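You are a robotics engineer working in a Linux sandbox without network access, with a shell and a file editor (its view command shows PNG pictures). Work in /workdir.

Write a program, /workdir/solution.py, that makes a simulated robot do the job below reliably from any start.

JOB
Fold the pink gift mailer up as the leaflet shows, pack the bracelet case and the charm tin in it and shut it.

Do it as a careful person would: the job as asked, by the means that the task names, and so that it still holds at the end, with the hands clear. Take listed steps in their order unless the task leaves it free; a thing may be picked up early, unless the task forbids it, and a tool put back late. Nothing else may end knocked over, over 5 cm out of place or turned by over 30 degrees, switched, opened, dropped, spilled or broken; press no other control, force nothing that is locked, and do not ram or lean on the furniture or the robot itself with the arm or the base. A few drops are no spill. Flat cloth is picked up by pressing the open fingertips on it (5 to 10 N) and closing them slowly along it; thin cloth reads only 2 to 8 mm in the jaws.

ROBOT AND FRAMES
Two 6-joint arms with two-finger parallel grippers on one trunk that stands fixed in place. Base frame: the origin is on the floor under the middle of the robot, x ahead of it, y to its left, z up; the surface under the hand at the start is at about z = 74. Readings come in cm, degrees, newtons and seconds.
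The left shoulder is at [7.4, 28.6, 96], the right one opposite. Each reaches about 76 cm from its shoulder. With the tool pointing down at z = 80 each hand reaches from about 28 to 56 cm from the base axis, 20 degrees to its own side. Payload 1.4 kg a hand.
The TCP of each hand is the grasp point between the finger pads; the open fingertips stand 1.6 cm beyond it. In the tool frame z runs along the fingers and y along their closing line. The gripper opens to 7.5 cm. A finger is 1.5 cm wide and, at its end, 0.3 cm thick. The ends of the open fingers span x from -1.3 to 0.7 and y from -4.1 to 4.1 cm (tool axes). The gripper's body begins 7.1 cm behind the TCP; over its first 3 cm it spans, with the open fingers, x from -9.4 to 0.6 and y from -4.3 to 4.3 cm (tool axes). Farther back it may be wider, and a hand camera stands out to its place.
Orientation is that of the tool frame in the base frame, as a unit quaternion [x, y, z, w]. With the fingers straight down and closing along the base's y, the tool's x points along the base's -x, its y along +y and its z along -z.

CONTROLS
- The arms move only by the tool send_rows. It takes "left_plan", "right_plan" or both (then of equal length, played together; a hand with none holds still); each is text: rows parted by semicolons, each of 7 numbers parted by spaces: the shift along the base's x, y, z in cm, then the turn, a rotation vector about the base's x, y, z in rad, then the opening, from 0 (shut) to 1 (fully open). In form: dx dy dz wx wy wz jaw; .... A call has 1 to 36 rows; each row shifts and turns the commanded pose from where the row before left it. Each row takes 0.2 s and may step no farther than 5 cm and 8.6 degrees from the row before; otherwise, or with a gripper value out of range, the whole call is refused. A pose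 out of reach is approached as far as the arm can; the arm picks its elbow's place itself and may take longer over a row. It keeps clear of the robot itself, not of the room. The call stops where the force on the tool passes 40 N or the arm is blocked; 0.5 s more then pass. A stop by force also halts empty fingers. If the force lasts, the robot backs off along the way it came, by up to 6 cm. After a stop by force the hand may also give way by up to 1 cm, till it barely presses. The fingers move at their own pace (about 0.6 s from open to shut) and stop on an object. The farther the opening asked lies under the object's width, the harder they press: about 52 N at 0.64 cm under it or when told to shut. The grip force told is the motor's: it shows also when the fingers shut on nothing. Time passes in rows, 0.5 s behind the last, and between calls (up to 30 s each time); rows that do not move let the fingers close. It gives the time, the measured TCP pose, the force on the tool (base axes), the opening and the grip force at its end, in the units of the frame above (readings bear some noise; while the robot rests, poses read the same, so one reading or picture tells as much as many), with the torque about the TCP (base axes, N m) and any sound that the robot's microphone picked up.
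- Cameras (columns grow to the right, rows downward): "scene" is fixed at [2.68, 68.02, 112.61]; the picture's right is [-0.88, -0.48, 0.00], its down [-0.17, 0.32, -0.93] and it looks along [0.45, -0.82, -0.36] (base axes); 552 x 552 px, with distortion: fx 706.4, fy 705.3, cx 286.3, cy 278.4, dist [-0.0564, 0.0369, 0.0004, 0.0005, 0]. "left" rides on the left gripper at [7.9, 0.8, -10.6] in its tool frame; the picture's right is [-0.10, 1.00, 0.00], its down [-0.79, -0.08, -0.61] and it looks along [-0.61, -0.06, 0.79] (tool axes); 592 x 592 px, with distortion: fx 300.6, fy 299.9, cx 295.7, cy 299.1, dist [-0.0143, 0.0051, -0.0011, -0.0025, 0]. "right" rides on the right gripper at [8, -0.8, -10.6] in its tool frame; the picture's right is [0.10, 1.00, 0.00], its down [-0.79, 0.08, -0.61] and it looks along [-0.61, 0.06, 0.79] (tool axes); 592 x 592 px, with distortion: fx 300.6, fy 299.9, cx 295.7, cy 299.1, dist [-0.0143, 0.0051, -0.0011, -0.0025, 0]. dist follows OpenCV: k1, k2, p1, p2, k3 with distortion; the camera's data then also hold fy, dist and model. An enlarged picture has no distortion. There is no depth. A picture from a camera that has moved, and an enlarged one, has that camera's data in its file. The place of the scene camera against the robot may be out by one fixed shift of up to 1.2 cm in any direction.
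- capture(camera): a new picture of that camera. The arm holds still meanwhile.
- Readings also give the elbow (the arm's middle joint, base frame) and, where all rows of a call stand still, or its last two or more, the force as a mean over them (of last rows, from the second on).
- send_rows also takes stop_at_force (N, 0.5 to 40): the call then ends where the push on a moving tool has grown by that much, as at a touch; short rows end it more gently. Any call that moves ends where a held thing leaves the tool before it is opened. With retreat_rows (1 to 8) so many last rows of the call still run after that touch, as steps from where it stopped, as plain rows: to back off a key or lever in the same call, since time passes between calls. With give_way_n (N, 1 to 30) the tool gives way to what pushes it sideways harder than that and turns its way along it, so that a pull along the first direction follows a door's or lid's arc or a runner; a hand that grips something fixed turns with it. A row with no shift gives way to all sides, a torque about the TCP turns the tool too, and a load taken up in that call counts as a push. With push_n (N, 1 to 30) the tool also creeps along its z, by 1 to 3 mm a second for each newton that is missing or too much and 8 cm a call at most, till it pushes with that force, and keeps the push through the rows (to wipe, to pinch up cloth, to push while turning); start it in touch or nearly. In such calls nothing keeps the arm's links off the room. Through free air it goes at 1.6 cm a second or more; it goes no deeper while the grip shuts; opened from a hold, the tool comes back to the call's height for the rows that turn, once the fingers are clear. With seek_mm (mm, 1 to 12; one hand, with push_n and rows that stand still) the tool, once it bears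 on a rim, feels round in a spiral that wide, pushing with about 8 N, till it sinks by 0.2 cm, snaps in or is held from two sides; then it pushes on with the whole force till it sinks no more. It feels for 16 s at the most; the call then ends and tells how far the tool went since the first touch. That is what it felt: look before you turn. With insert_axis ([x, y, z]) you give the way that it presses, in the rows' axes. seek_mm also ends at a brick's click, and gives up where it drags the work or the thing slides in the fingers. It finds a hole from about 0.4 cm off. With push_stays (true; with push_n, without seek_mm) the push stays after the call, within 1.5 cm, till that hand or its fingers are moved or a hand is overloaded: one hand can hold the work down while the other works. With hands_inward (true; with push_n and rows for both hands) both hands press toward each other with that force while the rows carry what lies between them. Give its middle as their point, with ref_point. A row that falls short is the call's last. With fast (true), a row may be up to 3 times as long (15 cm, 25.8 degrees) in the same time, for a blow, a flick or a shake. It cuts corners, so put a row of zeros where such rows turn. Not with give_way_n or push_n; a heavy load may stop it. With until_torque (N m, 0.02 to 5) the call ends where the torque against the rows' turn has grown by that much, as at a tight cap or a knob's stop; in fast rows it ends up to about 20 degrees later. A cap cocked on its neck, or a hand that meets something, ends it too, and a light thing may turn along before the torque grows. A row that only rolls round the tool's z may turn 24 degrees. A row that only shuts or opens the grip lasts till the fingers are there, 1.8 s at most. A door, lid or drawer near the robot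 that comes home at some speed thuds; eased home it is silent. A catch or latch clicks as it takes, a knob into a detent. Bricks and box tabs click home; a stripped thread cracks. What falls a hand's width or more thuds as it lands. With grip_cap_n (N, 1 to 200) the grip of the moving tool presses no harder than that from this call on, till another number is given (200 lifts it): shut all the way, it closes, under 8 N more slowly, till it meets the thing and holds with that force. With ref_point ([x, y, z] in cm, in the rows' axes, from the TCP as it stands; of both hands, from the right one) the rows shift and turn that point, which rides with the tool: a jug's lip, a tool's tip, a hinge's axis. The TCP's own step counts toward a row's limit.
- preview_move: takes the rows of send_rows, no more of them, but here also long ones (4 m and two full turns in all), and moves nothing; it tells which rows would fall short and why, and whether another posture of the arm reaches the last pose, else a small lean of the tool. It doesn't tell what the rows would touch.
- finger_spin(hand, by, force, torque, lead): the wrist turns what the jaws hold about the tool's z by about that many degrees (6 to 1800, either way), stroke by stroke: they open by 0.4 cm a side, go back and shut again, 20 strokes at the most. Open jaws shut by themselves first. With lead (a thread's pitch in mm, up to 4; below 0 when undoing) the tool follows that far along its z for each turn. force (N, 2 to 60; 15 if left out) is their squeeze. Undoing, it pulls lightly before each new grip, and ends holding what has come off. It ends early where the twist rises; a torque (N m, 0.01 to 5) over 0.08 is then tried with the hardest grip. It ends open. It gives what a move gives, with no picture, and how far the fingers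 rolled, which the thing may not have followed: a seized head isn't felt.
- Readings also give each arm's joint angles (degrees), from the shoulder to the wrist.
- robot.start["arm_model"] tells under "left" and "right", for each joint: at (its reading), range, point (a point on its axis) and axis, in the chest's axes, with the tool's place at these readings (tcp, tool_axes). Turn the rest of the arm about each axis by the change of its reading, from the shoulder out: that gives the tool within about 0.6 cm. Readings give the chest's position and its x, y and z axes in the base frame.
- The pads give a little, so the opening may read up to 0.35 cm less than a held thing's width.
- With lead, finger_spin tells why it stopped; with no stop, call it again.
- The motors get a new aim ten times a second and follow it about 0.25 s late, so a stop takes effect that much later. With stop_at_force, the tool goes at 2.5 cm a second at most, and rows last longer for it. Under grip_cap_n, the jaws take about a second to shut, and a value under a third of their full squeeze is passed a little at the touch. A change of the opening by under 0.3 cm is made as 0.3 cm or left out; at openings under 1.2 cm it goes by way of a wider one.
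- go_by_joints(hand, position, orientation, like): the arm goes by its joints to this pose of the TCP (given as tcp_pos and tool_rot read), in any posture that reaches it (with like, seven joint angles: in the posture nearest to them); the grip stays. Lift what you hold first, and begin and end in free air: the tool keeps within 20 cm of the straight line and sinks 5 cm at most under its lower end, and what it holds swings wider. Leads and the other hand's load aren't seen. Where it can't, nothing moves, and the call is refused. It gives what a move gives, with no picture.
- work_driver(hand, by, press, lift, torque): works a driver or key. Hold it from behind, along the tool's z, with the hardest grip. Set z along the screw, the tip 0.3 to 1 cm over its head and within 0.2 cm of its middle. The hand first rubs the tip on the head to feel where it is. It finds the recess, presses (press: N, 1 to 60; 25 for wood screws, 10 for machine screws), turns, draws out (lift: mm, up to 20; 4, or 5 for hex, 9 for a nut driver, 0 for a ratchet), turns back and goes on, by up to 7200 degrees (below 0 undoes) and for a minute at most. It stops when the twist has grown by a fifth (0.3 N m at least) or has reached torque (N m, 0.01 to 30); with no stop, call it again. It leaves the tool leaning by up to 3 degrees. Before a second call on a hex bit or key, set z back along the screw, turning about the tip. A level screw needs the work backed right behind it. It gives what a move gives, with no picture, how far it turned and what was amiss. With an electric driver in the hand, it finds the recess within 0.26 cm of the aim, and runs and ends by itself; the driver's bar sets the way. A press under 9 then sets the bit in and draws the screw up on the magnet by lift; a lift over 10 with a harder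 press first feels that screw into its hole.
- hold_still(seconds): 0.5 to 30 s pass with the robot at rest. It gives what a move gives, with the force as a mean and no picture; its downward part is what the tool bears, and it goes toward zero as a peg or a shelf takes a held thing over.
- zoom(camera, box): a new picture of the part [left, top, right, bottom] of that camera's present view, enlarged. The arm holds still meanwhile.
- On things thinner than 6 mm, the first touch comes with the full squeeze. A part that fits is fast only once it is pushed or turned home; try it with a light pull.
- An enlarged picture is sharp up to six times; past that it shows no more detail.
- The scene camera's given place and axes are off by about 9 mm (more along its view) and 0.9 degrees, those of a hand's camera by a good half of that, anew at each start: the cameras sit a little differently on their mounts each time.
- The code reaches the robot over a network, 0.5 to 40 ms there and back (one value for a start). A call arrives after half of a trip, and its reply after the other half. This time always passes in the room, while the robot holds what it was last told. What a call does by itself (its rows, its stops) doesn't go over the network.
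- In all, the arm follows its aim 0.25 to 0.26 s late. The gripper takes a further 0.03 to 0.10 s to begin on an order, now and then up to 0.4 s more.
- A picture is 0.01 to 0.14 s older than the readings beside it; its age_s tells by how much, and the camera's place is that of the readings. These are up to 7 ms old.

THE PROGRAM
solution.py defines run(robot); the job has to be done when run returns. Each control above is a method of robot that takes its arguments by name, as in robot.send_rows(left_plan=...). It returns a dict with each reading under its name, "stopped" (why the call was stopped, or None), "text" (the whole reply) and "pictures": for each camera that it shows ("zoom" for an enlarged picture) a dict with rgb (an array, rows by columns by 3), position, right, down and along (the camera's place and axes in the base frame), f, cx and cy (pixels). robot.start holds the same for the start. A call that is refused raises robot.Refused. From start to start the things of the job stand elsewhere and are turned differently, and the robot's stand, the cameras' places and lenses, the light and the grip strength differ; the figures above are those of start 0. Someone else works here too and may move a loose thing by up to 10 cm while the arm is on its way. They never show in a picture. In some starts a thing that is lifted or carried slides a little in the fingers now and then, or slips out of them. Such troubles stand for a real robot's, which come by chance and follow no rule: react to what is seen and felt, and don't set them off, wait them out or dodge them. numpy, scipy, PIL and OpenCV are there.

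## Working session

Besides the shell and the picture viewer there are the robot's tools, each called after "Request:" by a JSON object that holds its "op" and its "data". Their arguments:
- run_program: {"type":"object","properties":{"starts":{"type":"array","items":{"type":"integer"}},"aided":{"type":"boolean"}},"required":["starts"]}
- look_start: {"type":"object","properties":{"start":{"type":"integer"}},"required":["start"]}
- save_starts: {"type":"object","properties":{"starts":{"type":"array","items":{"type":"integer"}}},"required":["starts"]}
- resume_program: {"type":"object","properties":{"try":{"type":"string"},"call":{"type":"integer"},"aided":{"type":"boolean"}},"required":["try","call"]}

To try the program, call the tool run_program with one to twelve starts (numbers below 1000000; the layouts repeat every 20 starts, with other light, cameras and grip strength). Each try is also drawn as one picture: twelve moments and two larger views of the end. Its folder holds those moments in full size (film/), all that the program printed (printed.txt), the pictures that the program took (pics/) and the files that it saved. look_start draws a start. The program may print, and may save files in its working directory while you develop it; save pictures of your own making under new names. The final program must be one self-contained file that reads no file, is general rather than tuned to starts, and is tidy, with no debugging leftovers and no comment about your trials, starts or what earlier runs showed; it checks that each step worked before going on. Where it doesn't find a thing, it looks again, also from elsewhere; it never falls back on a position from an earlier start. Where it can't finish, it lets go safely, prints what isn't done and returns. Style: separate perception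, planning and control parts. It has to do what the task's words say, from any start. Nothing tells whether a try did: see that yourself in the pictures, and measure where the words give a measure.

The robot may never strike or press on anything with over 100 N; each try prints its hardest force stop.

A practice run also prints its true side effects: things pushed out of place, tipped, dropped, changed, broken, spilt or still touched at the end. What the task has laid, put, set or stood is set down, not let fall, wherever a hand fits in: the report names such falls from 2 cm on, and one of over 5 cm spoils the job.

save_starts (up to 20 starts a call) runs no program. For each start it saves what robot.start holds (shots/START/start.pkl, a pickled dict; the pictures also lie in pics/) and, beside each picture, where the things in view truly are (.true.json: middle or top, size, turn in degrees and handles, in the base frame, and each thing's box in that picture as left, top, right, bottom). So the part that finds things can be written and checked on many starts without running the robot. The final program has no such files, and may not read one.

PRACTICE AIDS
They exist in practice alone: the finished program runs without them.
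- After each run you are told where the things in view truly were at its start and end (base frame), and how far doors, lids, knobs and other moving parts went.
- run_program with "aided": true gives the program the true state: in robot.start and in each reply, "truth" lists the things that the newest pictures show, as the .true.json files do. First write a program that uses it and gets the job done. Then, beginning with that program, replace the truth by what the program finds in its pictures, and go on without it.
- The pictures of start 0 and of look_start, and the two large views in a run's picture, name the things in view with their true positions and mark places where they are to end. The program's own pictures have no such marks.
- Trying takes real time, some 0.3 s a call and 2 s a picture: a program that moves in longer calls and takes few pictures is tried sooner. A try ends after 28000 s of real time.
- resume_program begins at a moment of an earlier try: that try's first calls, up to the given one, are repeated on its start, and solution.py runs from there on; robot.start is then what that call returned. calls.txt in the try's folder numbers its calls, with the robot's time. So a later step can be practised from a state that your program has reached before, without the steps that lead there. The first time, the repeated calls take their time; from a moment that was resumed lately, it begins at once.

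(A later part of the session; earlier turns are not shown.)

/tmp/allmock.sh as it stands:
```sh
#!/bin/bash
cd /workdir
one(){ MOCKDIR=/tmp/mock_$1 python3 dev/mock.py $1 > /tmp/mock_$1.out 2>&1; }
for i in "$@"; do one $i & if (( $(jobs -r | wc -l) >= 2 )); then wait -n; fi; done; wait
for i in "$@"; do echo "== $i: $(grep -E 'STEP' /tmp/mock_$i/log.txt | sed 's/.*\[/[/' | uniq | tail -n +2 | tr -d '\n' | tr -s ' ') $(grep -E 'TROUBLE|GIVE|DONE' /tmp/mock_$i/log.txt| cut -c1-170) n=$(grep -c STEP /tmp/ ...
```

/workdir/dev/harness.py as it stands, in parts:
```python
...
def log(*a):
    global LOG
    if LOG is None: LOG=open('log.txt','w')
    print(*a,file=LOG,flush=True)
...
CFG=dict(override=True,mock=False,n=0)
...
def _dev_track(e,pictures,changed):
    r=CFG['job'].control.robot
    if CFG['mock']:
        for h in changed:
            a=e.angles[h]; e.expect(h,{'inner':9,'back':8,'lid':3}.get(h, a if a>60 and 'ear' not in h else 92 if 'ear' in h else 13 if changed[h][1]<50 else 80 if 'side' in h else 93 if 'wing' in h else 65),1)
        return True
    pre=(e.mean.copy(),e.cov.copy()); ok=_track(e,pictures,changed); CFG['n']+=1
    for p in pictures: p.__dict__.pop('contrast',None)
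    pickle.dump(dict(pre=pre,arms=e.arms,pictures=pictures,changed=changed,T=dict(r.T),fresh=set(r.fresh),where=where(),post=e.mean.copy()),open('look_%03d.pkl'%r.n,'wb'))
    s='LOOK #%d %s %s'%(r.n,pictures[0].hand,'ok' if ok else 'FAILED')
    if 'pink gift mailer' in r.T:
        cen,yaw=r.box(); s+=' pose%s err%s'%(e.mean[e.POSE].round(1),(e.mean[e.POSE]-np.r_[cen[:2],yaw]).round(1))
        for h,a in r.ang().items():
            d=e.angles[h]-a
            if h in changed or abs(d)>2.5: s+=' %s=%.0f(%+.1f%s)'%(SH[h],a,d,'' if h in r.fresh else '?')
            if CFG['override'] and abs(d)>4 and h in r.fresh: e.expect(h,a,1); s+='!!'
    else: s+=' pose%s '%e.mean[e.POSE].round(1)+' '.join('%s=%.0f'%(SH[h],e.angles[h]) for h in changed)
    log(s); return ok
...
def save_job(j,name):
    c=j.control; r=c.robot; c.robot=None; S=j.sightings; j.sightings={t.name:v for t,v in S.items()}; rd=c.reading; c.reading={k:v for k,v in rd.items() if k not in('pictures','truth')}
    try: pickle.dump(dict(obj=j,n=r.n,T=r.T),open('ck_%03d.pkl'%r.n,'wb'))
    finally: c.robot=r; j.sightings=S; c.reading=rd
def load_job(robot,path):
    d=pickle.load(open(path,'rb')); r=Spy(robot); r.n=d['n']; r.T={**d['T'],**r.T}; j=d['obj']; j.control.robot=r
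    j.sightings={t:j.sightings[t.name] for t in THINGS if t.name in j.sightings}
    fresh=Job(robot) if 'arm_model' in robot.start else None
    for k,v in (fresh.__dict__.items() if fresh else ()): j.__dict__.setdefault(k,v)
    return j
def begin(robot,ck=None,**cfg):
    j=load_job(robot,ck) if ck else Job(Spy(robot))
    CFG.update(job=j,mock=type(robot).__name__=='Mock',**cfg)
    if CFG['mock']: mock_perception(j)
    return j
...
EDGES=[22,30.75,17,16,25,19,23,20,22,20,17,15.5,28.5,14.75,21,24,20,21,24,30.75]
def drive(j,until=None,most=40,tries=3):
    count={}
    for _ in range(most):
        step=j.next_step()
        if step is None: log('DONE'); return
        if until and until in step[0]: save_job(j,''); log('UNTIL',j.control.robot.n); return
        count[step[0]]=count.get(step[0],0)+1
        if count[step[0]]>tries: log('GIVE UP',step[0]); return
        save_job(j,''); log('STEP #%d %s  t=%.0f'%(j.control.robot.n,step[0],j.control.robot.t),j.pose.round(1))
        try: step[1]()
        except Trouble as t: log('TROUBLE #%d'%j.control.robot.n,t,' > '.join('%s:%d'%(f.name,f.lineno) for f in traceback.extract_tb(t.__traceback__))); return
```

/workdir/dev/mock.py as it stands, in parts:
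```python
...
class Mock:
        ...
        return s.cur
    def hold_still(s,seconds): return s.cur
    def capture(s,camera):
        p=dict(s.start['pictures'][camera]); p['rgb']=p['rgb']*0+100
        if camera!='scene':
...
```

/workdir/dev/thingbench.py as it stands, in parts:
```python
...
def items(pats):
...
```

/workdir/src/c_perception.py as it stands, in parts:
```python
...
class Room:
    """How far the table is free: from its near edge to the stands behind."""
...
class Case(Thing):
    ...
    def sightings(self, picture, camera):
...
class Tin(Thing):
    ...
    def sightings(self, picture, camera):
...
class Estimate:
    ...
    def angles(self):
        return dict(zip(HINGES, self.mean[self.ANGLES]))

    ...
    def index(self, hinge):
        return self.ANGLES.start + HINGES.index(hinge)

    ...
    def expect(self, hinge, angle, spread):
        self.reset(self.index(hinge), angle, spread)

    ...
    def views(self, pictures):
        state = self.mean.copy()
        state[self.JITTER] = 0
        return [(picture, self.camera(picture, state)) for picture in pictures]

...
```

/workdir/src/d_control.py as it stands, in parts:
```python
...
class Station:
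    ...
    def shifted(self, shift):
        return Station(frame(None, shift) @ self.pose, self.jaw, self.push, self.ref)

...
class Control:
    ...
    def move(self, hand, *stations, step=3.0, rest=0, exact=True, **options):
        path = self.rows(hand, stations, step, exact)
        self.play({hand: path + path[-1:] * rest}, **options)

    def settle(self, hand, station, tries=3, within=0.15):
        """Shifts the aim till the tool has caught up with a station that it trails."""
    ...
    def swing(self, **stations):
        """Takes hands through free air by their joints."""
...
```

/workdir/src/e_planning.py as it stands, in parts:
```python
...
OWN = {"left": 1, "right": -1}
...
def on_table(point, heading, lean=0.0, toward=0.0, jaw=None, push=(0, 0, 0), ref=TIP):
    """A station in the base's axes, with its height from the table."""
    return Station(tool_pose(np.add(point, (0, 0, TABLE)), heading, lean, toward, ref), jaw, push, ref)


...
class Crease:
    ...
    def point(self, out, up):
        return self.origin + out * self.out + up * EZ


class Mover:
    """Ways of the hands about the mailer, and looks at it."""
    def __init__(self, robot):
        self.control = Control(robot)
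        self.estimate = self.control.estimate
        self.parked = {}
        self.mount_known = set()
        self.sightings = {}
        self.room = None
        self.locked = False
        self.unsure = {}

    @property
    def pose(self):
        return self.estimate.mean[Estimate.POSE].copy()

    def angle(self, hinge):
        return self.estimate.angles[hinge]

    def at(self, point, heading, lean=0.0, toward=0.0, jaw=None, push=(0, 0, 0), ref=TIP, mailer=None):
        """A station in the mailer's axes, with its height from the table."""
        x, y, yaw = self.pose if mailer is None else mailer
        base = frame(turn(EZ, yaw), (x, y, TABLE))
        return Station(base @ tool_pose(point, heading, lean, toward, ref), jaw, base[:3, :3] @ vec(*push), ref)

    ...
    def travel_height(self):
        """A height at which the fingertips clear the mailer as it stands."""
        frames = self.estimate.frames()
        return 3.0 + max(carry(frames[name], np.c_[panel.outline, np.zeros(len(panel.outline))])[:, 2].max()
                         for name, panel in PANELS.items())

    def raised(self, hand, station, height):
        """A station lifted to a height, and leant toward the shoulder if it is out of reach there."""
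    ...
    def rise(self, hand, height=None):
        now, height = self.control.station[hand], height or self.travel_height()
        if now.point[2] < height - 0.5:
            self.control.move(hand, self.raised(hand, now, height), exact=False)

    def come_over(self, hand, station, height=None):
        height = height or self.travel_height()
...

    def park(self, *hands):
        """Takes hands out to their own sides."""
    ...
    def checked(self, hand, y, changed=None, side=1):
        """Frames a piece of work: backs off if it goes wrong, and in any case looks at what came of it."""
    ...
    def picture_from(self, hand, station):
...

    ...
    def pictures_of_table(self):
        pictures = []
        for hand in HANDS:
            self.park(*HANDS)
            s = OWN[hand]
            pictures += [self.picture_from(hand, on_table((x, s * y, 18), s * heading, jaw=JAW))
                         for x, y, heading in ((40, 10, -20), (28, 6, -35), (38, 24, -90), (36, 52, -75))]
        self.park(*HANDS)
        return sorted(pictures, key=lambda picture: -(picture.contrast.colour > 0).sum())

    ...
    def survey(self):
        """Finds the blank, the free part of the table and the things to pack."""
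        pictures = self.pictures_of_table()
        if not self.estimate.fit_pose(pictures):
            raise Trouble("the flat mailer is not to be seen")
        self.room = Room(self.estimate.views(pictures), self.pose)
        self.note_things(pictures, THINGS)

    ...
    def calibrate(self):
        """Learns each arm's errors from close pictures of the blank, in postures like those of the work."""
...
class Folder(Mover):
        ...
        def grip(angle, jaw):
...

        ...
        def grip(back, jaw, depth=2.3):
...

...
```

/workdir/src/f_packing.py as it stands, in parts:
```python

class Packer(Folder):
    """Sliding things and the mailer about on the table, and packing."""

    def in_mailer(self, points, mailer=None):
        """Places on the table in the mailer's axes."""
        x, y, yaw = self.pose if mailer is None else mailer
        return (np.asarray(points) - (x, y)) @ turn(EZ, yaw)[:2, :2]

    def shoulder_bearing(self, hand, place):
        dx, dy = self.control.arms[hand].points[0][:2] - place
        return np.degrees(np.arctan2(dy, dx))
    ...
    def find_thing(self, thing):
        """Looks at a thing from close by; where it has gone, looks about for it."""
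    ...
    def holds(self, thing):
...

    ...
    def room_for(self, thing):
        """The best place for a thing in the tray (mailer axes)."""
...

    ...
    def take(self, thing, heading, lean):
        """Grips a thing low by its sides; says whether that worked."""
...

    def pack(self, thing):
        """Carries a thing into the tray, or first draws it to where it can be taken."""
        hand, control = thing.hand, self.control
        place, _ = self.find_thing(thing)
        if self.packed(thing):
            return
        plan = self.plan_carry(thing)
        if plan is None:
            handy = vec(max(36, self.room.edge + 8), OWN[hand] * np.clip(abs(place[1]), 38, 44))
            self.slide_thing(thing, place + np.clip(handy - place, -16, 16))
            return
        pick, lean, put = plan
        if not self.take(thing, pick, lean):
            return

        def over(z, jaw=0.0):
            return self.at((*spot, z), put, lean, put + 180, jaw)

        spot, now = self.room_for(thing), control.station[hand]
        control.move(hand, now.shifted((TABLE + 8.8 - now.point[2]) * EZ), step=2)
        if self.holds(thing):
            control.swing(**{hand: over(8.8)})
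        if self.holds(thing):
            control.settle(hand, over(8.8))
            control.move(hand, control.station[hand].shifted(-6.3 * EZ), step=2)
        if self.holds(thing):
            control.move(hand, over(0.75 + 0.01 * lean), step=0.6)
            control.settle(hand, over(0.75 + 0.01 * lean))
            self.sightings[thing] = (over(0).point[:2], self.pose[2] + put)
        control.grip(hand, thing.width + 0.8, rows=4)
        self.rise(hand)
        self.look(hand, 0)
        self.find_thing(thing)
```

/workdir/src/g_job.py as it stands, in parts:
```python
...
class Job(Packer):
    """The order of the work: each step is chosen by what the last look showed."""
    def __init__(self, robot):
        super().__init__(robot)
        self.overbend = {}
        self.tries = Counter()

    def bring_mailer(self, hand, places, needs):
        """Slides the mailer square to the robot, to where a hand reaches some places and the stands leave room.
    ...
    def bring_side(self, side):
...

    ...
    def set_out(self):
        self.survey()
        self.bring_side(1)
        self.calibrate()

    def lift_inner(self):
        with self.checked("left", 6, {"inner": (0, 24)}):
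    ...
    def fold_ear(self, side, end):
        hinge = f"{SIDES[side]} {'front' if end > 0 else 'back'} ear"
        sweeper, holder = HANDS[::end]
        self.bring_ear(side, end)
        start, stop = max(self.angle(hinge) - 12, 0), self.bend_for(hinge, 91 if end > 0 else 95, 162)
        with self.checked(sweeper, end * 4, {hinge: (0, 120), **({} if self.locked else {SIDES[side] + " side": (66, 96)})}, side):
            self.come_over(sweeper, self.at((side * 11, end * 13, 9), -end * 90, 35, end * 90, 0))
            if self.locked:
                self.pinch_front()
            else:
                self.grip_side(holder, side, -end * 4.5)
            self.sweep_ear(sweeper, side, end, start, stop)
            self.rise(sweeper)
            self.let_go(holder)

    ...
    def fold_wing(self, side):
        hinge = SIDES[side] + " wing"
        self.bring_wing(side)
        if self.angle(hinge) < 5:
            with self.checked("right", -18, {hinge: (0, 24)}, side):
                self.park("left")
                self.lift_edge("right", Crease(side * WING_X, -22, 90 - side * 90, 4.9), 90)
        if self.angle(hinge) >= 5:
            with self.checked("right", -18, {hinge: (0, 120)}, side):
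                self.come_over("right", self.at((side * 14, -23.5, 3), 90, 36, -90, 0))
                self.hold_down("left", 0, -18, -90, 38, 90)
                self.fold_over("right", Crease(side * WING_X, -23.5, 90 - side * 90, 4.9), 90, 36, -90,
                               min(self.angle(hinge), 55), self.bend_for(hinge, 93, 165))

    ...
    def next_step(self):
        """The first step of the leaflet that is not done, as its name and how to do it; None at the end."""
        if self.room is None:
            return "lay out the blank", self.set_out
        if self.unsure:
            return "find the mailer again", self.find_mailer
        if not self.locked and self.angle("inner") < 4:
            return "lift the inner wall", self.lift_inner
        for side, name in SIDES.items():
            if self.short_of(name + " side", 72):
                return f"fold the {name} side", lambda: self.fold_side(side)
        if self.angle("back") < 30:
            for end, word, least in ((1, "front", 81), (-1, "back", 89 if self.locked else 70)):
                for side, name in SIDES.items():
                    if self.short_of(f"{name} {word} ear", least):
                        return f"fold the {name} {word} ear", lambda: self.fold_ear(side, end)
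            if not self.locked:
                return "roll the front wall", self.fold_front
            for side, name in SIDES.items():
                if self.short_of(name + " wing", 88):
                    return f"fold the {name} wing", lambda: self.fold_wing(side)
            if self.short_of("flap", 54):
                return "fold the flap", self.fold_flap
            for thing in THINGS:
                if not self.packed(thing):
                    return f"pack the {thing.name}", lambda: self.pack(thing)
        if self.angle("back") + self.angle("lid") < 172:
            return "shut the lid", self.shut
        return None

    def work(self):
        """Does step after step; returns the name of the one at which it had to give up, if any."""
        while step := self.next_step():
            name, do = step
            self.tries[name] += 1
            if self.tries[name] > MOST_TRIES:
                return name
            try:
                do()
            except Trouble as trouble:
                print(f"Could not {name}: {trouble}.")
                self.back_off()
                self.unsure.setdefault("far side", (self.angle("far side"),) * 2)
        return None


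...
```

```bash
cd /workdir; python3 - <<'E'
p='src/g_job.py'; s=open(p).read()
s=s.replace('''                self.unsure.setdefault("far side", (self.angle("far side"),) * 2)
''','''                self.lost = True
''').replace('''        if self.unsure:
            return "find the mailer again", self.find_mailer
''','''        if self.lost:
            return "find the mailer again", self.find_mailer
        if not self.calibrated:
            return "lay out the blank", self.set_out
''').replace('''            return "lay out the blank", self.set_out
        if self.lost''','''            return "find the blank", self.survey
        if self.lost''').replace('''        self.survey()
        self.bring_side(1)
        self.calibrate()
''','''        self.bring_side(1)
        self.calibrate()
        self.calibrated = True
''').replace('''        self.tries = Counter()
''','''        self.tries = Counter()
        self.calibrated = False
''').replace("91 if end > 0 else 95","91 if end > 0 else 96")
open(p,'w').write(s)
p='src/e_planning.py'; s=open(p).read()
s=s.replace('''        self.locked = False
        self.unsure = {}
''','''        self.locked = False
        self.lost = False
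        self.unsure = {}
        self.surveys = 0
''',1).replace('''                self.unsure = {}
                return pictures
''','''                self.unsure, self.lost = {}, False
                return pictures
''')
s=s.replace('''        pictures = []
        for hand in HANDS:
            self.park(*HANDS)
            s = OWN[hand]
            pictures += [self.picture_from(hand, on_table((x, s * y, 18), s * heading, jaw=JAW))
                         for x, y, heading in ((40, 10, -20), (28, 6, -35), (38, 24, -90), (36, 52, -75))]
''','''        """Pictures of the whole table, from somewhat other places each time."""
        pictures, (dx, swerve) = [], ((0, 0), (-2, -25), (2, 25))[self.surveys % 3]
        self.surveys += 1
        for hand in HANDS:
            self.park(*HANDS)
            s = OWN[hand]
            for x, y, heading in ((40, 10, -20), (28, 6, -35), (38, 24, -90), (36, 52, -75)):
                view = on_table((x + dx, s * y, 18), s * (heading + swerve), jaw=JAW)
                pictures.append(self.picture_from(hand, self.raised(hand, view, self.travel_height())))
''')
s=s.replace('''        self.room = Room(self.estimate.views(pictures), self.pose)
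''','''        self.room, self.lost = Room(self.estimate.views(pictures), self.pose), False
''')
open(p,'w').write(s)

p='src/f_packing.py'; s=open(p).read()
a=s.index('        pick, lean, put = plan')
s=s[:a]+'''        pick, lean, put = plan
        if not self.take(thing, pick, lean):
            return
        taken_at = control.station[hand]
        with self.checked(hand, 0):
            try:
                self.carry_in(thing, put, lean)
            except Trouble:
                if self.holds(thing):
                    self.come_over(hand, taken_at, TABLE + CARRY_HEIGHT)
                    control.move(hand, taken_at, step=1.5)
                raise
        self.find_thing(thing)
'''
s=s.replace('''    def pack(self, thing):''','''    def carry_in(self, thing, heading, lean):
        """Sets the thing in the hand down in the tray; goes no farther with it once it has slipped out."""
        hand, control, spot = thing.hand, self.control, self.room_for(thing)

        def over(z):
            return self.at((*spot, z), heading, lean, heading + 180, 0)

        control.move(hand, control.station[hand].shifted((TABLE + CARRY_HEIGHT - control.station[hand].point[2]) * EZ), step=2)
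        if self.holds(thing):
            control.swing(**{hand: over(CARRY_HEIGHT)})
        if self.holds(thing):
            control.settle(hand, over(CARRY_HEIGHT))
            control.move(hand, control.station[hand].shifted((2.5 - CARRY_HEIGHT) * EZ), step=2)
        if self.holds(thing):
            control.move(hand, over(0.75 + 0.01 * lean), step=0.6)
            control.settle(hand, over(0.75 + 0.01 * lean))
            self.sightings[thing] = (over(0).point[:2], self.pose[2] + heading)
        control.grip(hand, thing.width + 0.8, rows=4)
        self.rise(hand)

    def pack(self, thing):''').replace('''

class Packer(Folder):''','''

CARRY_HEIGHT = 8.8


class Packer(Folder):''',1)
open(p,'w').write(s)

p='dev/harness.py'; s=open(p).read()
a=s.index('def drive(')
s=s[:a]+'''class Halt(BaseException): pass
_next=Job.next_step; _back=Mover.back_off
def _dev_next(j):
    step=_next(j)
    if step is None: log('DONE #%d t=%.0f'%(j.control.robot.n,j.control.robot.t)); return None
    save_job(j,''); log('STEP #%d %s  t=%.0f'%(j.control.robot.n,step[0],j.control.robot.t),j.pose.round(1))
    if CFG.get('until') and CFG['until'] in step[0]: raise Halt
    if j.tries[step[0]]>=CFG['tries']: log('GIVE UP',step[0]); raise Halt
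    return step
def _dev_back(j):
    t=sys.exc_info()[1]; log('TROUBLE #%d'%j.control.robot.n,str(t)[:110],' > '.join('%s:%d'%(f.name,f.lineno) for f in traceback.extract_tb(t.__traceback__) if '/src/' in f.filename))
    CFG['troubles']-=1
    if CFG['troubles']<0: raise Halt
    _back(j)
Job.next_step=_dev_next; Mover.back_off=_dev_back
def drive(j,until=None,tries=4,troubles=2):
    CFG.update(until=until,tries=tries,troubles=troubles)
    try: log('LEFT',j.work()); j.park(*HANDS)
    except Halt: pass
'''
s=s.replace('''    for k,v in (fresh.__dict__.items() if fresh else ()): j.__dict__.setdefault(k,v)
''','''    for k,v in dict(unsure={},lost=False,surveys=1,tries=Counter(),calibrated=True).items(): j.__dict__.setdefault(k,v)
''').replace("    fresh=Job(robot) if 'arm_model' in robot.start else None\n","")
s=s.replace("        for h in changed:\n            a=e.angles[h]; e.expect(h,{'inner':9,'back':8,'lid':3}.get(h, a if","        for h in changed:\n            a=e.angles[h]\n            if a==90 and h in ('back','lid'): continue\n            e.expect(h,{'inner':9,'back':8,'lid':3}.get(h, a if")
open(p,'w').write(s)
p='dev/mock.py'; s=open(p).read()
s=s.replace("    def hold_still(s,seconds): return s.cur\n","    def hold_still(s,seconds): return s.cur\n    def go_by_joints(s,hand,**k): s.P[hand]=s.pose(hand); return s.cur\n")
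open(p,'w').write(s)
E
cat > solution.py <<'E'
import sys,re; sys.path.insert(0,'/workdir/dev')
from harness import *
def run(robot):
    drive(begin(robot))
E
time dev/allmock.sh 0 1 2 3 4 10 11 12 13 14 17 19
```

```text
== 0: [ 41.2 -7.4 -25. ][38.5 6. 0. ] DONE #622 t=857 n=16
CLOSE call 345 ['right'] hands 3.3 body 7.1 table 4.1 run:4 > fold_over:301
CLOSE call 346 ['right'] hands 3.3 body 11.4 table 4.2 run:4 > fold_over:302
== 1: [43.4 15.3 29. ][40.5 10. 0. ][41. 6. 0.] DONE #664 t=915 n=16
CLOSE call 345 ['right'] hands 3.1 body 8.5 table 4.1 run:4 > fold_over:301
CLOSE call 346 ['right'] hands 3.1 body 12.9 table 4.2 run:4 > fold_over:302
CLOSE call 347 ['right'] hands 3.4 body 6.5 table 4.7 run:4 > fold_over:304
== 2: [33.1 -1. 25. ][34. 6. 0.][39.5 6. 0. ][37.5 6. 0. ][35.5 6. 0. ][39.5 6. 0. ] DONE #718 t=984 n=16
CLOSE call 425 ['right'] hands 3.3 body 8.1 table 4.1 run:4 > fold_over:301
CLOSE call 426 ['right'] hands 3.3 body 12.4 table 4.2 run:4 > fold_over:302
== 3: [31.2 3.2 10. ][33. 6. 0.][39.5 6. 0. ][36.5 6. 0. ][34.5 6. 0. ][39.5 6. 0. ] DONE #699 t=974 n=16
CLOSE call 410 ['right'] hands 3.3 body 8.1 table 4.1 run:4 > fold_over:301
CLOSE call 411 ['right'] hands 3.3 body 12.4 table 4.2 run:4 > fold_over:302
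== 4: [45.8 0.4 -3. ][38.5 6. 0. ] DONE #633 t=870 n=17
CLOSE call 341 ['right'] hands 3.3 body 7.1 table 4.1 run:4 > fold_over:301
CLOSE call 342 ['right'] hands 3.3 body 11.3 table 4.2 run:4 > fold_over:302
== 10: [32.3 10.9 -7. ][34. 6. 0.][39.5 6. 0. ][37.5 6. 0. ][35.5 6. 0. ][39.5 6. 0. ] DONE #717 t=989 n=16
CLOSE call 424 ['right'] hands 3.3 body 8.1 table 4.1 run:4 > fold_over:301
CLOSE call 425 ['right'] hands 3.3 body 12.4 table 4.2 run:4 > fold_over:302
== 11: [ 32.3 -1.7 -12. ][32.5 6. 0. ][39.5 6. 0. ][36. 6. 0.][34. 6. 0.][39.5 6. 0. ] DONE #715 t=991 n=16
CLOSE call 422 ['right'] hands 3.3 body 8.1 table 4.1 run:4 > fold_over:301
CLOSE call 423 ['right'] hands 3.3 body 12.4 table 4.2 run:4 > fold_over:302
== 12: [ 45.3 4.5 -20. ][38.5 6. 0. ] DONE #619 t=856 n=17
CLOSE call 331 ['right'] hands 3.3 body 7.1 table 4.1 run:4 > fold_over:301
CLOSE call 332 ['right'] hands 3.3 body 11.3 table 4.2 run:4 > fold_over:302
== 13: [36.3 -1.9 10. ][31.5 6. 0. ][39.5 6. 0. ][35.5 6. 0. ][37. 6. 0.][33.5 6. 0. ][39.5 6. 0. ][37.5 6. 0. ] DONE #767 t=1069 n=16
CLOSE call 445 ['right'] hands 3.3 body 8.1 table 4.1 run:4 > fold_over:301
CLOSE call 446 ['right'] hands 3.3 body 12.4 table 4.2 run:4 > fold_over:302
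== 14: [38.2 3.9 -3. ][39.5 6. 0. ] DONE #602 t=837 n=16
CLOSE call 329 ['right'] hands 3.3 body 8.1 table 4.1 run:4 > fold_over:301
CLOSE call 330 ['right'] hands 3.3 body 12.4 table 4.2 run:4 > fold_over:302
== 17: [ 33.8 0.1 -29. ][38. 6. 0.][39.5 6. 0. ] DONE #643 t=886 n=16
CLOSE call 362 ['right'] hands 3.3 body 8.1 table 4.1 run:4 > fold_over:301
CLOSE call 363 ['right'] hands 3.3 body 12.4 table 4.2 run:4 > fold_over:302
== 19: [47.6 19.2 14. ][40.5 10. 0. ][41. 6. 0.] DONE #663 t=913 n=16
CLOSE call 344 ['right'] hands 3.1 body 8.5 table 4.1 run:4 > fold_over:301
CLOSE call 345 ['right'] hands 3.1 body 12.9 table 4.2 run:4 > fold_over:302
CLOSE call 346 ['right'] hands 3.4 body 6.5 table 4.7 run:4 > fold_over:304
real	1m27.612s
user	2m30.502s
sys	0m2.044s
```

```bash
cd /workdir; sed -i 's/hold_down("left", 0, -18, -90, 38, 90)/hold_down("left", 0, -17, -90, 38, 90)/' src/g_job.py; sed -i 's/drive(begin(robot))/drive(begin(robot,override=False))/' solution.py
cat > dev/sum.sh <<'E'
#!/bin/bash
# summary of the last N run folders
cd /workdir; for d in ${@:-$(ls -d runs/$(ls runs | tail -1 | cut -c1-3)_*)}; do echo "=== $d"; grep "STEP\|LOOK\|THING\|TROUBLE\|STOP\|TEXT\|GIVE\|DONE\|LEFT" $d/log.txt | grep -v "held thing left" | sed 's/ pose\[[^]]*\]//; s/  */ /g; s/\[ /[/g; s/ ok//; s/ tilt0//' | awk '/^STEP/{printf "\n%s",substr($0,6); next}{sub(/^LOOK /,""); sub(/ (left|right) /," "); printf " |%s",substr($0,1,230)}END{print ""}'; tail -4 $d/printed.txt | cut -c1-200; done
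E
chmod +x dev/sum.sh
```

```text
(no output)
```

Request:
{"op": "run_program", "data": {"starts": [34,1], "aided": true}}

```text
start 34: the program ran to its end; ended at 1512 s after 893 calls; force stops 3, the hardest at 44 N; side effects: gift mailer front is still touched; gift mailer inner is still touched; picture: runs/058_start34/film.png
truly, at the start (base frame, cm): pink gift mailer middle [38.2, 3.9, 74.1], turned 177.0 degrees; bracelet case middle [41.8, -40.7, 74.9], turned 24.0 degrees; pink gift mailer inside top [38.2, 3.7, 74.3], turned 177.0 degrees; charm tin middle [38.3, 33.7, 74.8], turned -66.0 degrees; pink gift mailer lid flap middle [36.8, -26.2, 74.1], turned to 0.0 degrees (shut 90.0, open 0.0); pink gift mailer right lid wing middle [26.8, -16.5, 74.1], turned to 0.0 degrees (shut 90.0, open 0.0); pink gift mailer lid middle [37.2, -16.6, 74.1], turned to 0.0 degrees (shut 90.0, open 0.0); folding leaflet middle [65.1, 39.0, 87.3], turned 90.0 degrees; pink gift mailer inner wall middle [38.9, 20.7, 74.1], turned to -0.0 degrees (shut 90.0, open 0.0); pink gift mailer wall top middle [38.8, 17.6, 74.1], turned to -0.0 degrees (shut 90.0, open 0.0); pink gift mailer left lid wing middle [47.6, -17.4, 74.1], turned to 0.0 degrees (shut 90.0, open 0.0); pink gift mailer right front ear middle [27.1, 14.6, 74.1], turned to -0.0 degrees (shut 90.0, open 0.0); pink gift mailer front wall middle [38.6, 14.4, 74.1], turned to -0.0 degrees (shut 90.0, open 0.0)
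truly, at the end (base frame, cm): pink gift mailer middle [41.0, 11.1, 74.1], turned 179.0 degrees; bracelet case middle [44.0, 10.7, 75.2], turned 90.0 degrees; pink gift mailer inside top [41.0, 10.9, 74.3], turned 179.0 degrees; charm tin middle [37.3, 11.3, 75.1], turned -85.0 degrees; pink gift mailer wall top middle [41.1, 18.4, 79.9], turned to 89.9 degrees (shut 90.0, open 0.0); pink gift mailer inner wall middle [41.1, 18.1, 77.0], turned to 90.6 degrees (shut 90.0, open 0.0); pink gift mailer front wall middle [41.1, 18.8, 77.0], turned to 89.6 degrees (shut 90.0, open 0.0); pink gift mailer lid flap middle [40.5, -17.2, 78.8], turned to 65.5 degrees (shut 90.0, open 0.0); pink gift mailer left front ear middle [46.9, 18.3, 77.0], turned to 89.6 degrees (shut 90.0, open 0.0); pink gift mailer right front ear middle [35.4, 18.5, 77.0], turned to 89.6 degrees (shut 90.0, open 0.0); pink gift mailer left side middle [49.7, 10.9, 77.0], turned to 89.2 degrees (shut 90.0, open 0.0); pink gift mailer right side middle [32.3, 11.2, 77.0], turned to 89.2 degrees (shut 90.0, open 0.0); pink gift mailer lid middle [40.6, -9.3, 75.7], turned to -1.1 degrees (shut 90.0, open 0.0); pink gift mailer right lid wing middle [32.6, -9.3, 77.9], turned to 96.0 degrees (shut 90.0, open 0.0); pink gift mailer left lid wing middle [48.6, -9.6, 77.9], turned to 94.4 degrees (shut 90.0, open 0.0); pink gift mailer left back ear middle [46.6, 3.9, 77.0], turned to 94.7 degrees (shut 90.0, open 0.0)
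truly, parts that move: pink gift mailer lid flap turns from 90 (shut) to 0 (open) degrees: 0 at the start, 0 to 112.4 on the way, 65.5 at the end; pink gift mailer right lid wing turns from 90 (shut) to 0 (open) degrees: 0 at the start, 0 to 161.3 on the way, 96 at the end; pink gift mailer lid turns from 90 (shut) to 0 (open) degrees: 0 at the start, -1.1 to 12.9 on the way, -1.1 at the end; pink gift mailer inner wall turns from 90 (shut) to 0 (open) degrees: -0 at the start, -0.5 to 111.9 on the way, 90.6 at the end; pink gift mailer wall top turns from 90 (shut) to 0 (open) degrees: -0 at the start, -0 to 92.3 on the way, 89.9 at the end; pink gift mailer left lid wing turns from 90 (shut) to 0 (open) degrees: 0 at the start, 0 to 165.2 on the way, 94.4 at the end; pink gift mailer right front ear turns from 90 (shut) to 0 (open) degrees: -0 at the start, -2.9 to 162 on the way, 89.6 at the end; pink gift mailer front wall turns from 90 (shut) to 0 (open) degrees: -0 at the start, -0.2 to 92.1 on the way, 89.6 at the end
Backing off: a move was cut short: stopped in row 1 (left hand): the force on the tool passed its limit at 40 N (the readings are from after the stop); the commanded pose is now the measured one.
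Backing off: a move was cut short: stopped in row 3 (left hand): the force on the tool passed its limit at 44 N (the readings are from after the stop); the commanded pose is now the measured one.
Backing off: a move was cut short: stopped in row 9 (right hand): the force on the tool passed its limit at 40 N (the readings are from after the stop); the commanded pose is now the measured one.

start 1: the program ran to its end; ended at 1407 s after 856 calls; force stops 2, the hardest at 46 N; side effects: none; picture: runs/058_start1/film.png
truly, at the start (base frame, cm): pink gift mailer middle [43.4, 15.3, 74.1], turned -151.0 degrees; bracelet case middle [40.1, -24.5, 74.9], turned -21.0 degrees; pink gift mailer inside top [43.5, 15.1, 74.3], turned -151.0 degrees; charm tin middle [55.4, 52.8, 74.8], turned -21.0 degrees; pink gift mailer inner wall middle [35.2, 30.0, 74.1], turned to -0.0 degrees (shut 90.0, open 0.0); pink gift mailer right lid wing middle [44.5, -8.0, 74.1], turned to 0.0 degrees (shut 90.0, open 0.0); pink gift mailer wall top middle [36.7, 27.2, 74.1], turned to -0.0 degrees (shut 90.0, open 0.0); pink gift mailer front wall middle [38.3, 24.5, 74.1], turned to -0.0 degrees (shut 90.0, open 0.0); pink gift mailer right front ear middle [28.4, 18.6, 74.1], turned to -0.0 degrees (shut 90.0, open 0.0)
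truly, at the end (base frame, cm): pink gift mailer middle [40.6, 3.9, 74.2], turned 178.0 degrees; bracelet case middle [40.0, -39.2, 74.9], turned -21.0 degrees; pink gift mailer inside top [40.6, 3.8, 74.3], turned 178.0 degrees; charm tin middle [55.4, 52.8, 74.8], turned -21.0 degrees; pink gift mailer lid middle [39.9, -16.6, 74.1], turned to 0.0 degrees (shut 90.0, open 0.0); pink gift mailer left back ear middle [46.1, -3.6, 77.1], turned to 89.8 degrees (shut 90.0, open 0.0); pink gift mailer right back ear middle [34.6, -3.2, 77.1], turned to 89.9 degrees (shut 90.0, open 0.0); pink gift mailer back wall middle [40.2, -6.6, 74.2], turned to -0.0 degrees (shut 90.0, open 0.0); pink gift mailer left lid wing middle [50.2, -17.3, 74.6], turned to 13.0 degrees (shut 90.0, open 0.0); pink gift mailer lid flap middle [39.6, -26.1, 74.2], turned to 0.3 degrees (shut 90.0, open 0.0); pink gift mailer right lid wing middle [29.5, -16.6, 74.2], turned to 0.6 degrees (shut 90.0, open 0.0); pink gift mailer left side middle [49.3, 3.6, 77.0], turned to 88.8 degrees (shut 90.0, open 0.0); pink gift mailer right side middle [31.9, 4.2, 77.0], turned to 88.8 degrees (shut 90.0, open 0.0); pink gift mailer wall top middle [40.8, 11.3, 79.9], turned to 82.3 degrees (shut 90.0, open 0.0); pink gift mailer inner wall middle [40.8, 10.9, 77.1], turned to 96.9 degrees (shut 90.0, open 0.0); pink gift mailer right front ear middle [35.0, 11.4, 77.1], turned to 89.6 degrees (shut 90.0, open 0.0)
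truly, parts that move: pink gift mailer inner wall turns from 90 (shut) to 0 (open) degrees: -0 at the start, -1 to 121 on the way, 96.9 at the end; pink gift mailer right lid wing turns from 90 (shut) to 0 (open) degrees: 0 at the start, 0 to 0.8 on the way, 0.6 at the end; pink gift mailer wall top turns from 90 (shut) to 0 (open) degrees: -0 at the start, -0 to 82.7 on the way, 82.3 at the end; pink gift mailer front wall turns from 90 (shut) to 0 (open) degrees: -0 at the start, -0.2 to 91.7 on the way, 89.5 at the end; pink gift mailer right front ear turns from 90 (shut) to 0 (open) degrees: -0 at the start, -0.4 to 165.8 on the way, 89.6 at the end; pink gift mailer left front ear turns from 90 (shut) to 0 (open) degrees: -0 at the start, -4 to 153.1 on the way, 89.6 at the end; pink gift mailer right side turns from 90 (shut) to 0 (open) degrees: -0 at the start, -0.3 to 134.4 on the way, 88.8 at the end; pink gift mailer left side turns from 90 (shut) to 0 (open) degrees: -0 at the start, -0 to 136.7 on the way, 88.8 at the end
Backing off: a move was cut short: stopped in row 7 (left hand): the force on the tool passed its limit at 40 N (the readings are from after the stop); the commanded pose is now the measured one.
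Backing off: a move was cut short: stopped in row 3 (left hand): the force on the tool passed its limit at 46 N (the readings are from after the stop); the commanded pose is now the measured one.
```

```bash
cd /workdir; dev/sum.sh | cut -c1-900
```

```text
=== runs/058_start1

#0 find the blank t=0 [40. 0. 0.] |THING #21 bracelet case [41. -23.4] err[0.9 1.1] 1 |THING #21 charm tin [55.7 53.9] err[0.3 1.1] 21
#21 lay out the blank t=37 [43.9 16.3 30. ] |THING #23 bracelet case [40.8 -23.5] err[0.7 1. ] 0 |THING #40 bracelet case [40.6 -34.4] err[0.6 1. ] -0 |#80 err[0.4 0.6 0.5] |#115 err[0.5 0.6 0.2] |#150 err[0.6 0.5 0.7]
#175 lift the inner wall t=237 [40.7 10.3 10. ] | STOP 193 stopped in row 7 (left hand): the force on the tool passed its limit at 40 N (the readings [4.1, 1.6, 8.7] [0.2, 0.9, -0.5] |TROUBLE #193 a move was cut short: stopped in row 7 (left hand): the force on the tool passed its limit at 40 N (the readin checked:151 > lift_inner:68 > lift_edge:269 > squeeze:256 > press_along:245 > move:183 > play:176 |#202 err[0.7 0.6 0.7] I=1(+0.6)
#202 lift the inner wall t=289 [40.6 10.9 9.7] |#228 err[0.6 0.5 -0.2] I=-1(+1.2)
#228 lift the inner wall t=339 [40.6 11. 9.8] |#256 err[0.6 0.5 -0.2] I=8(-0.0)
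#256 fold the far side t=396 [40.6 11. 9.8] |#289 err[0.6 0.6 -0.2] |#323 err[0.8 0.4 0.2] |#355 err[0.8 0.5 -0.3] |#384 err[0.8 0.5 -0.1] fS=7(-1.1) |#409 err[0.8 0.6 0.3] fS=81(+1.1)
#409 fold the near side t=610 [39. 9.3 8.3] |THING #413 bracelet case [40.5 -34.6] err[0.5 0.8] -1 |THING #433 bracelet case [40.4 -38.3] err[0.4 0.9] -0 |#468 err[0.9 0.4 0.2] |#502 err[0.9 0.4 -0.1] |#533 err[0.9 0.4 0.5] I=8(+2.7) nS=9(-0.6) |#559 err[1. 0.5 0.2] I=8(+3.0) nS=79(+1.4)
#559 fold the far front ear t=830 [40.4 6.5 2.2] |#580 err[1. 0.5 0.7] fS=81(+0.6) fFE=86(+0.3)
#580 fold the near front ear t=877 [40.2 6.6 1.7] |#602 err[0.7 0.5 -0.5] nS=80(+0.6) nFE=89(-0.9)
#602 fold the far back ear t=926 [40.5 6.4 0.5] |#624 err[1.1 0.5 0.2] fS=81(+1.5) fBE=90(+0.7)
#624 fold the near back ear t=974 [40.8 6.5 0.2] |#645 err[0.8 0.7 -0.1] nS=80(-0.3) nFE=83(+5.2) nBE=90(-0.3)
#645 roll the front wall t=1021 [41. 6.8 0.9] | STOP 660 stopped in row 3 (left hand): the force on the tool passed its limit at 46 N (the readings [0.9, 8.8, 13.5] [-0.1, -3.0, 5.6] |TROUBLE #660 a move was cut short: stopped in row 3 (left hand): the force on the tool passed its limit at 46 N (the readin checked:151 > fold_front:103 > roll_front:373 > move:183 > play:176 |#674 err[1. 0.6 -0.6] F=51(-0.2) R=28(+31.5) I=11(+9.4) fBE=90(+0.4) nBE=90(+0.1)
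#674 roll the front wall t=1069 [41.6 3.3 -0.6] | TEXT 699 heard: click, click |#714 err[0.7 0.6 0.2] R=83(+4.0) I=97(-3.9) fBE=90(+0.1) nBE=90(-0.2)
#714 fold the far wing t=1144 [41.4 3.5 -0.8] |#742 err[0.8 0.7 -0. ] R=83(+4.1) I=97(-3.9) fW=4(-1.3)
#742 fold the far wing t=1195 [41.6 3.6 -1. ] |#771 err[0.9 0.5 -0.3] R=82(+4.2) I=97(-4.0) fW=12(+0.2) |#800 err[0.9 0.7 -0.4] R=82(+4.3) I=97(-4.1) fW=12(-0.0)
#800 fold the far wing t=1301 [41.6 4. -1.4] |#828 err[0.9 0.6 0.1] R=82(+4.4) I=97(-4.1) fW=13(-1.2)
#828 fold the far wing t=1354 [41.5 4.3 -1.9] |#856 err[0.9 0.7 -0. ] R=82(+4.5) I=97(-4.2) fW=13(-0.5)
#856 fold the far wing t=1407 [41.5 4.6 -2. ] |GIVE UP fold the far wing
Backing off: a move was cut short: stopped in row 7 (left hand): the force on the tool passed its limit at 40 N (the readings are from after the stop); the commanded pose is now the measured one.
Backing off: a move was cut short: stopped in row 3 (left hand): the force on the tool passed its limit at 46 N (the readings are from after the stop); the commanded pose is now the measured one.
=== runs/058_start34

#0 find the blank t=0 [40. 0. 0.] |THING #22 bracelet case [41.1 -40.7] err[-0.7 0. ] 1 |THING #22 charm tin [37.9 33.3] err[-0.4 -0.4] 66
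#22 lay out the blank t=36 [37.5 3.7 -2.8] |#53 err[-0.7 -0.1 -0.1]
#80 lift the inner wall t=122 [36.7 5.6 -1.2] |#107 err[-0.7 -0.2 -0.4] I=9(-2.0)
#107 fold the far side t=176 [36.7 5.4 -1.4] | STOP 130 stopped in row 1 (left hand): the force on the tool passed its limit at 40 N (the readings [0.7, -0.8, 5.2] [-0.2, -0.2, 1.2] |TROUBLE #130 a move was cut short: stopped in row 1 (left hand): the force on the tool passed its limit at 40 N (the readin checked:151 > fold_side:76 > lift_edge:277 > press_along:245 > move:183 > play:176 |#139 err[-0.7 0. 0.5] fS=10(-0.1) |#165 err[-0.7 -0.1 0.2] fS=80(+1.3)
#165 fold the near side t=278 [34.6 4.7 2.2] |THING #168 charm tin [37.8 33.4] err[-0.5 -0.3] 66 |THING #184 charm tin [37.9 37.3] err[-0.6 -0.4] 66 |#217 err[-0.6 -0. -0.6] |#249 err[-0.5 0. -0.6] |#280 err[-0.5 0.1 0.2] nS=10(+0.3) |#307 err[-0.6 0.2 -0.2] nS=80(-0.4)
#307 fold the far front ear t=494 [37.5 7.6 0.8] |#328 err[-0.6 0.1 0.7] fS=80(+0.6) fFE=86(+0.4)
#328 fold the near front ear t=540 [37.6 7.6 0.7] |#350 err[-0.6 -0. -0.2] nS=81(-0.1) nFE=88(+0.1)
#350 fold the far back ear t=589 [38. 7.5 -0.2] |#372 err[-0.5 0.1 0.1] fS=81(+0.4) fFE=75(+10.7) fBE=88(-0.7)
#372 fold the near back ear t=635 [38. 7.8 0.1] |#394 err[-0.7 0.4 0.1] fFE=75(+9.3) nS=81(+0.1) nFE=80(+7.3) nBE=92(-0.4)
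#394 roll the front wall t=683 [38.2 8.2 1.1] | STOP 409 stopped in row 3 (left hand): the force on the tool passed its limit at 44 N (the readings [1.7, 8.4, 15.4] [-0.8, -2.8, 6.2] |TROUBLE #409 a move was cut short: stopped in row 3 (left hand): the force on the tool passed its limit at 44 N (the readin checked:151 > fold_front:103 > roll_front:373 > move:183 > play:176 |#423 err[-0.4 0.2 -0. ] F=51(+1.3) R=37(+14.3) I=11(+24.1) fBE=87(-0.6) nBE=92(-0.3)
#423 roll the front wall t=730 [38.8 5.8 -1. ] | TEXT 450 heard: click, click |#465 err[-0.7 0.4 0.1] R=92(-5.6) I=87(+5.5) fBE=87(-0.5) nBE=92(-1.4)
#465 fold the far back ear t=808 [38.8 6.2 -1.9] |#488 err[-0.5 0.4 0. ] R=91(-4.1) I=89(+3.9) fBE=95(-1.1)
#488 fold the far wing t=854 [39. 6.5 -2. ] |THING #492 charm tin [38. 37.7] err[-0.5 0. ] 66 |THING #507 charm tin [38.2 40.5] err[-0.3 -0.1] 65 |#541 err[-0.7 0.3 0.3] R=91(-4.0) I=89(+3.8) |#574 err[-0.6 0.4 0.5] R=91(-4.0) I=89(+3.9) |#605 err[-0.7 0.4 0.6] R=90(-3.8) I=89(+3.9) |#636 err[-0.6 0.5 0.4] R=90(-3.8) I=89(+3.8?) fW=13(-0.0) |#663 err[-0.5 0.4 0.1] R=90(-3.7) I=89(+3.7) fW=95(+0.3)
#663 fold the near wing t=1113 [38.6 12. -0.9] |#696 err[-0.6 0.4 0.2] R=90(-3.7) I=89(+3.8) |#726 err[-0.5 0.6 0.4] R=90(-3.6) I=89(+3.7) nW=14(-1.3) |#753 err[-0.5 0.5 0.2] R=90(-3.6) I=89(+3.6) nW=96(-1.2)
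#753 fold the flap t=1273 [40.5 11.1 -0.8] |#783 err[-0.6 0.6 0.4] R=90(-3.5) I=89(+3.5) Fl=14(+2.2) |#808 err[-0.6 0.5 0.1] R=90(-3.4) I=89(+3.4) Fl=65(+1.5)
#808 pack the bracelet case t=1380 [40.4 11.3 -0.9] |THING #811 bracelet case [41.5 -40.1] err[-0.3 0.6] 1 |THING #815 bracelet case [41.4 -40.2] err[-0.4 0.5] -0 |#836 err[-0.6 0.6 -0.2] R=90(-3.5) I=89(+3.3) |THING #839 bracelet case [43.7 11.7] err[-0.3 1.2] 1
#839 pack the charm tin t=1420 [40.4 11.4 -1.2] |THING #843 charm tin [38. 40.8] err[-0.5 0.2] 65 |THING #847 charm tin [38.1 40.9] err[-0.4 0.3] 65 |#865 err[-0.6 0.4 0. ] R=90(-3.5) I=89(+3.4) |THING #868 charm tin [36.9 11.4] err[-0.4 0.3] 85
#868 shut the lid t=1462 [40.4 11.2 -1. ] |#885 FAILED err[-0.6 0.1 0. ] R=90(-3.3) B=-0(-0.1?) L=-1(+1.2?) Fl=66(+0.2) |#890 err[-0.5 0.7 0.1] R=90(-3.3) B=8(-1.9) L=-1(+1.3?) Fl=66(+0.8) | STOP 893 stopped in row 9 (right hand): the force on the tool passed its limit at 40 N (the reading [-0.2, 0.9, 3.1] [0.0, 0.6, 0.5] |TROUBLE #893 a move was cut short: stopped in row 9 (right hand): the force on the tool passed its limit at 40 N (the readi checked:151 > shut:151 > raise_back:444 > move:183 > play:176
Backing off: a move was cut short: stopped in row 1 (left hand): the force on the tool passed its limit at 40 N (the readings are from after the stop); the commanded pose is now the measured one.
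Backing off: a move was cut short: stopped in row 3 (left hand): the force on the tool passed its limit at 44 N (the readings are from after the stop); the commanded pose is now the measured one.
Backing off: a move was cut short: stopped in row 9 (right hand): the force on the tool passed its limit at 40 N (the readings are from after the stop); the commanded pose is now the measured one.
```

```bash
cd /workdir; F='picture_from\|park:\|rise:'; awk '/THING #40/,/LOOK #115/' runs/058_start1/log.txt | grep -v "$F" | grep -v "slide_mailer:12[0-9] .*| $" | cut -c1-170 | head -40; grep -n "" src/f_packing.py | sed -n '126,134p'
```

```text
THING #40 bracelet case [ 40.6 -34.4] err[0.6 1. ] -0 tilt0
  #43 come_over:107  l[0.2 0.5 5. ] lag[0.2 0.5 -0. ] F[-3. 4. 2.] | 
  #54 come_over:107  r[0.1 -19. 5.6] lag[0.1 -0. 0.6] F[-2. -1. 2.] | 
  #73 slide_mailer:132  l[-5.5 -4.1 1.1] lag[0.1 -0.1 -0.2] F[-1. -0. -3.] r[-15.3 -20.5 1.1] lag[-0.1 -0.1 -0.2] F[0. -0. -4.] box 40.7 10.4 74.1 y15 t0 | 
  #74 slide_mailer:132  l[-5.6 -4.1 4.1] lag[0.1 -0.1 -0.2] F[1. 1. -4.] r[-14.9 -20.6 4.2] lag[0.3 -0.1 -0.1] F[0. 0. -4.] | 
LOOK #80 left ok pose[41.1 11.  15.5] err[0.4 0.6 0.5]
  #82 come_over:107  l[-0.3 0.5 5. ] lag[-0.3 0.5 0. ] F[2. -2. 1.] | 
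  #92 come_over:107  r[-0.2 -19.1 5.3] lag[-0.2 -0.1 0.3] F[-8. -1. 1.] | 
  #108 slide_mailer:132  l[-0.3 -1. 1. ] lag[0.1 -0.1 -0.3] F[1. -1. -4.] r[-5.5 -19.4 1.2] lag[-0. -0.2 -0.1] F[1. -1. -3.] box 40.0 9.5 74.2 y10 t0 | 
  #109 slide_mailer:132  l[-0.3 -1.2 4. ] lag[0.1 -0.2 -0.3] F[1. 1. -4.] r[-5.1 -19.2 4.3] lag[0.4 0. -0. ] F[0. -1. -4.] | 
LOOK #115 left ok pose[40.5 10.1 10.2] err[0.5 0.6 0.2]
126:            lifts[hand] = control.bear_down(hand, press(hand, 0, 0, grip, force), 1.0)
127:        count = 3 + int(max(np.abs(goal - start) / (2, 2, 5)))
128:        for share in np.linspace(0, 1, count)[1:]:
129:            control.move_both(step=0.6, **{hand: [press(hand, share, lifts[hand], grip, force)] for hand, grip in grips.items()})
130:            for hand in HANDS:
131:                lifts[hand] += np.clip((control.force(hand)[2] - force) / 35, -0.3, 0.4)
132:        control.move_both(step=1, **{hand: [press(hand, 1, height, grip) for height in (1, 4)] for hand, grip in grips.items()})
133:        self.estimate.place(goal, 1.5, 5)
134:
```

```bash
cd /workdir; awk '/#6[2-9] |#7[0-2] |#10[2-7] /' runs/058_start1/log.txt | head -17 | cut -c1-190
```

```text
  #62 slide_mailer:126  r[-0.1 -19.1 0.4] lag[-0.1 -0.1 0.6] F[-14. 0. 8.] | 
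  #63 slide_mailer:126  r[-0.1 -19. 0.4] lag[-0.1 -0. 0.9] F[2. -0. 11.] | 
  #64 slide_mailer:126  r[-0.2 -19.1 0.4] lag[-0.2 -0.1 -0.7] F[-9. 2. 7.] | 
  #65 slide_mailer:126  r[-0.2 -19.1 0.3] lag[-0.2 -0.1 -0.4] F[-2. 0. 11.] | 
  #66 slide_mailer:129  l[-0.4 -0.1 0.3] lag[0.4 0.5 -0.1] F[1. 3. 9.] r[-1.4 -19.3 0.3] lag[0.9 0.2 -0.5] F[-0. 1. 7.] box 43.3 15.1 74.1 y29 t0 | 
  #67 slide_mailer:129  l[-1.6 -0.8 0.3] lag[-0. 0.4 -0.1] F[3. 3. 11.] r[-4. -19.8 0.2] lag[0.4 0.1 -0.4] F[3. 1. 9.] box 42.7 14.2 74.1 y27 t0 | 
  #68 slide_mailer:129  l[-2.5 -1.4 0.3] lag[-0.1 0.4 -0.1] F[3. 3. 10.] r[-6.1 -20.2 0.2] lag[0.6 0.1 -0.4] F[8. 1. 9.] box 42.3 13.5 74.1 y25 t0 | 
  #69 slide_mailer:129  l[-3.4 -2. 0.3] lag[-0.2 0.3 -0. ] F[4. 2. 11.] r[-8.3 -20.5 0.2] lag[0.5 -0.1 -0.3] F[8. 1. 8.] box 41.9 12.7 74.1 y23 t0 | 
  #70 slide_mailer:129  l[-4.2 -2.4 0.3] lag[-0.2 0.4 -0.1] F[1. 6. 12.] r[-10.3 -20.6 0.1] lag[0.7 -0. -0.3] F[8. 0. 9.] box 41.5 12.1 74.1 y20 t0 | 
  #71 slide_mailer:129  l[-5.1 -3. 0.3] lag[-0.3 0.4 -0.1] F[3. 3. 11.] r[-12.6 -20.7 0.1] lag[0.5 -0.1 -0.3] F[7. 1. 10.] box 41.1 11.3 74.1 y18 t0 | 
  #72 slide_mailer:129  l[-5.9 -3.5 0.3] lag[-0.3 0.5 -0.1] F[2. 4. 12.] r[-14.7 -20.7 0.1] lag[0.5 -0.3 -0.3] F[7. 1. 9.] box 40.8 10.6 74.1 y16 t0 | 
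  #102 slide_mailer:126  r[-0.1 -19.1 0.2] lag[-0.1 -0.1 -0.3] F[-6. -0. 11.] | 
  #103 slide_mailer:129  l[-0.2 -0. 0.3] lag[-0.1 0.2 -0.2] F[2. 4. 10.] r[-0.5 -19.1 0.2] lag[0.7 0. -0.3] F[8. 2. 9.] | 
  #104 slide_mailer:129  l[-0.4 -0.3 0.4] lag[-0.2 0.1 -0.2] F[6. 1. 9.] r[-1.2 -19.2 0.1] lag[1. 0.1 -0.3] F[4. 1. 11.] box 40.6 10.2 74.1 y14 t0 | 
  #105 slide_mailer:129  l[-0.6 -0.4 0.3] lag[-0.3 0.1 -0.2] F[-2. 6. 12.] r[-2.2 -19.4 0.1] lag[1.1 -0. -0.3] F[9. 0. 10.] box 40.4 10.0 74.1 y13 t0 | 
  #106 slide_mailer:129  l[-0.7 -0.6 0.3] lag[-0.4 0.1 -0.2] F[-1. 5. 11.] r[-3.3 -19.5 0. ] lag[1.1 -0.2 -0.3] F[7. -0. 10.] box 40.3 9.8 74.1 y12 t0 | 
  #107 slide_mailer:129  l[-0.9 -0.8 0.4] lag[-0.4 0.1 -0.2] F[-2. 6. 11.] r[-4.6 -19.4 0.1] lag[0.8 -0.2 -0.2] F[8. 0. 9.] box 40.2 9.7 74.1 y11 t0 | 
```

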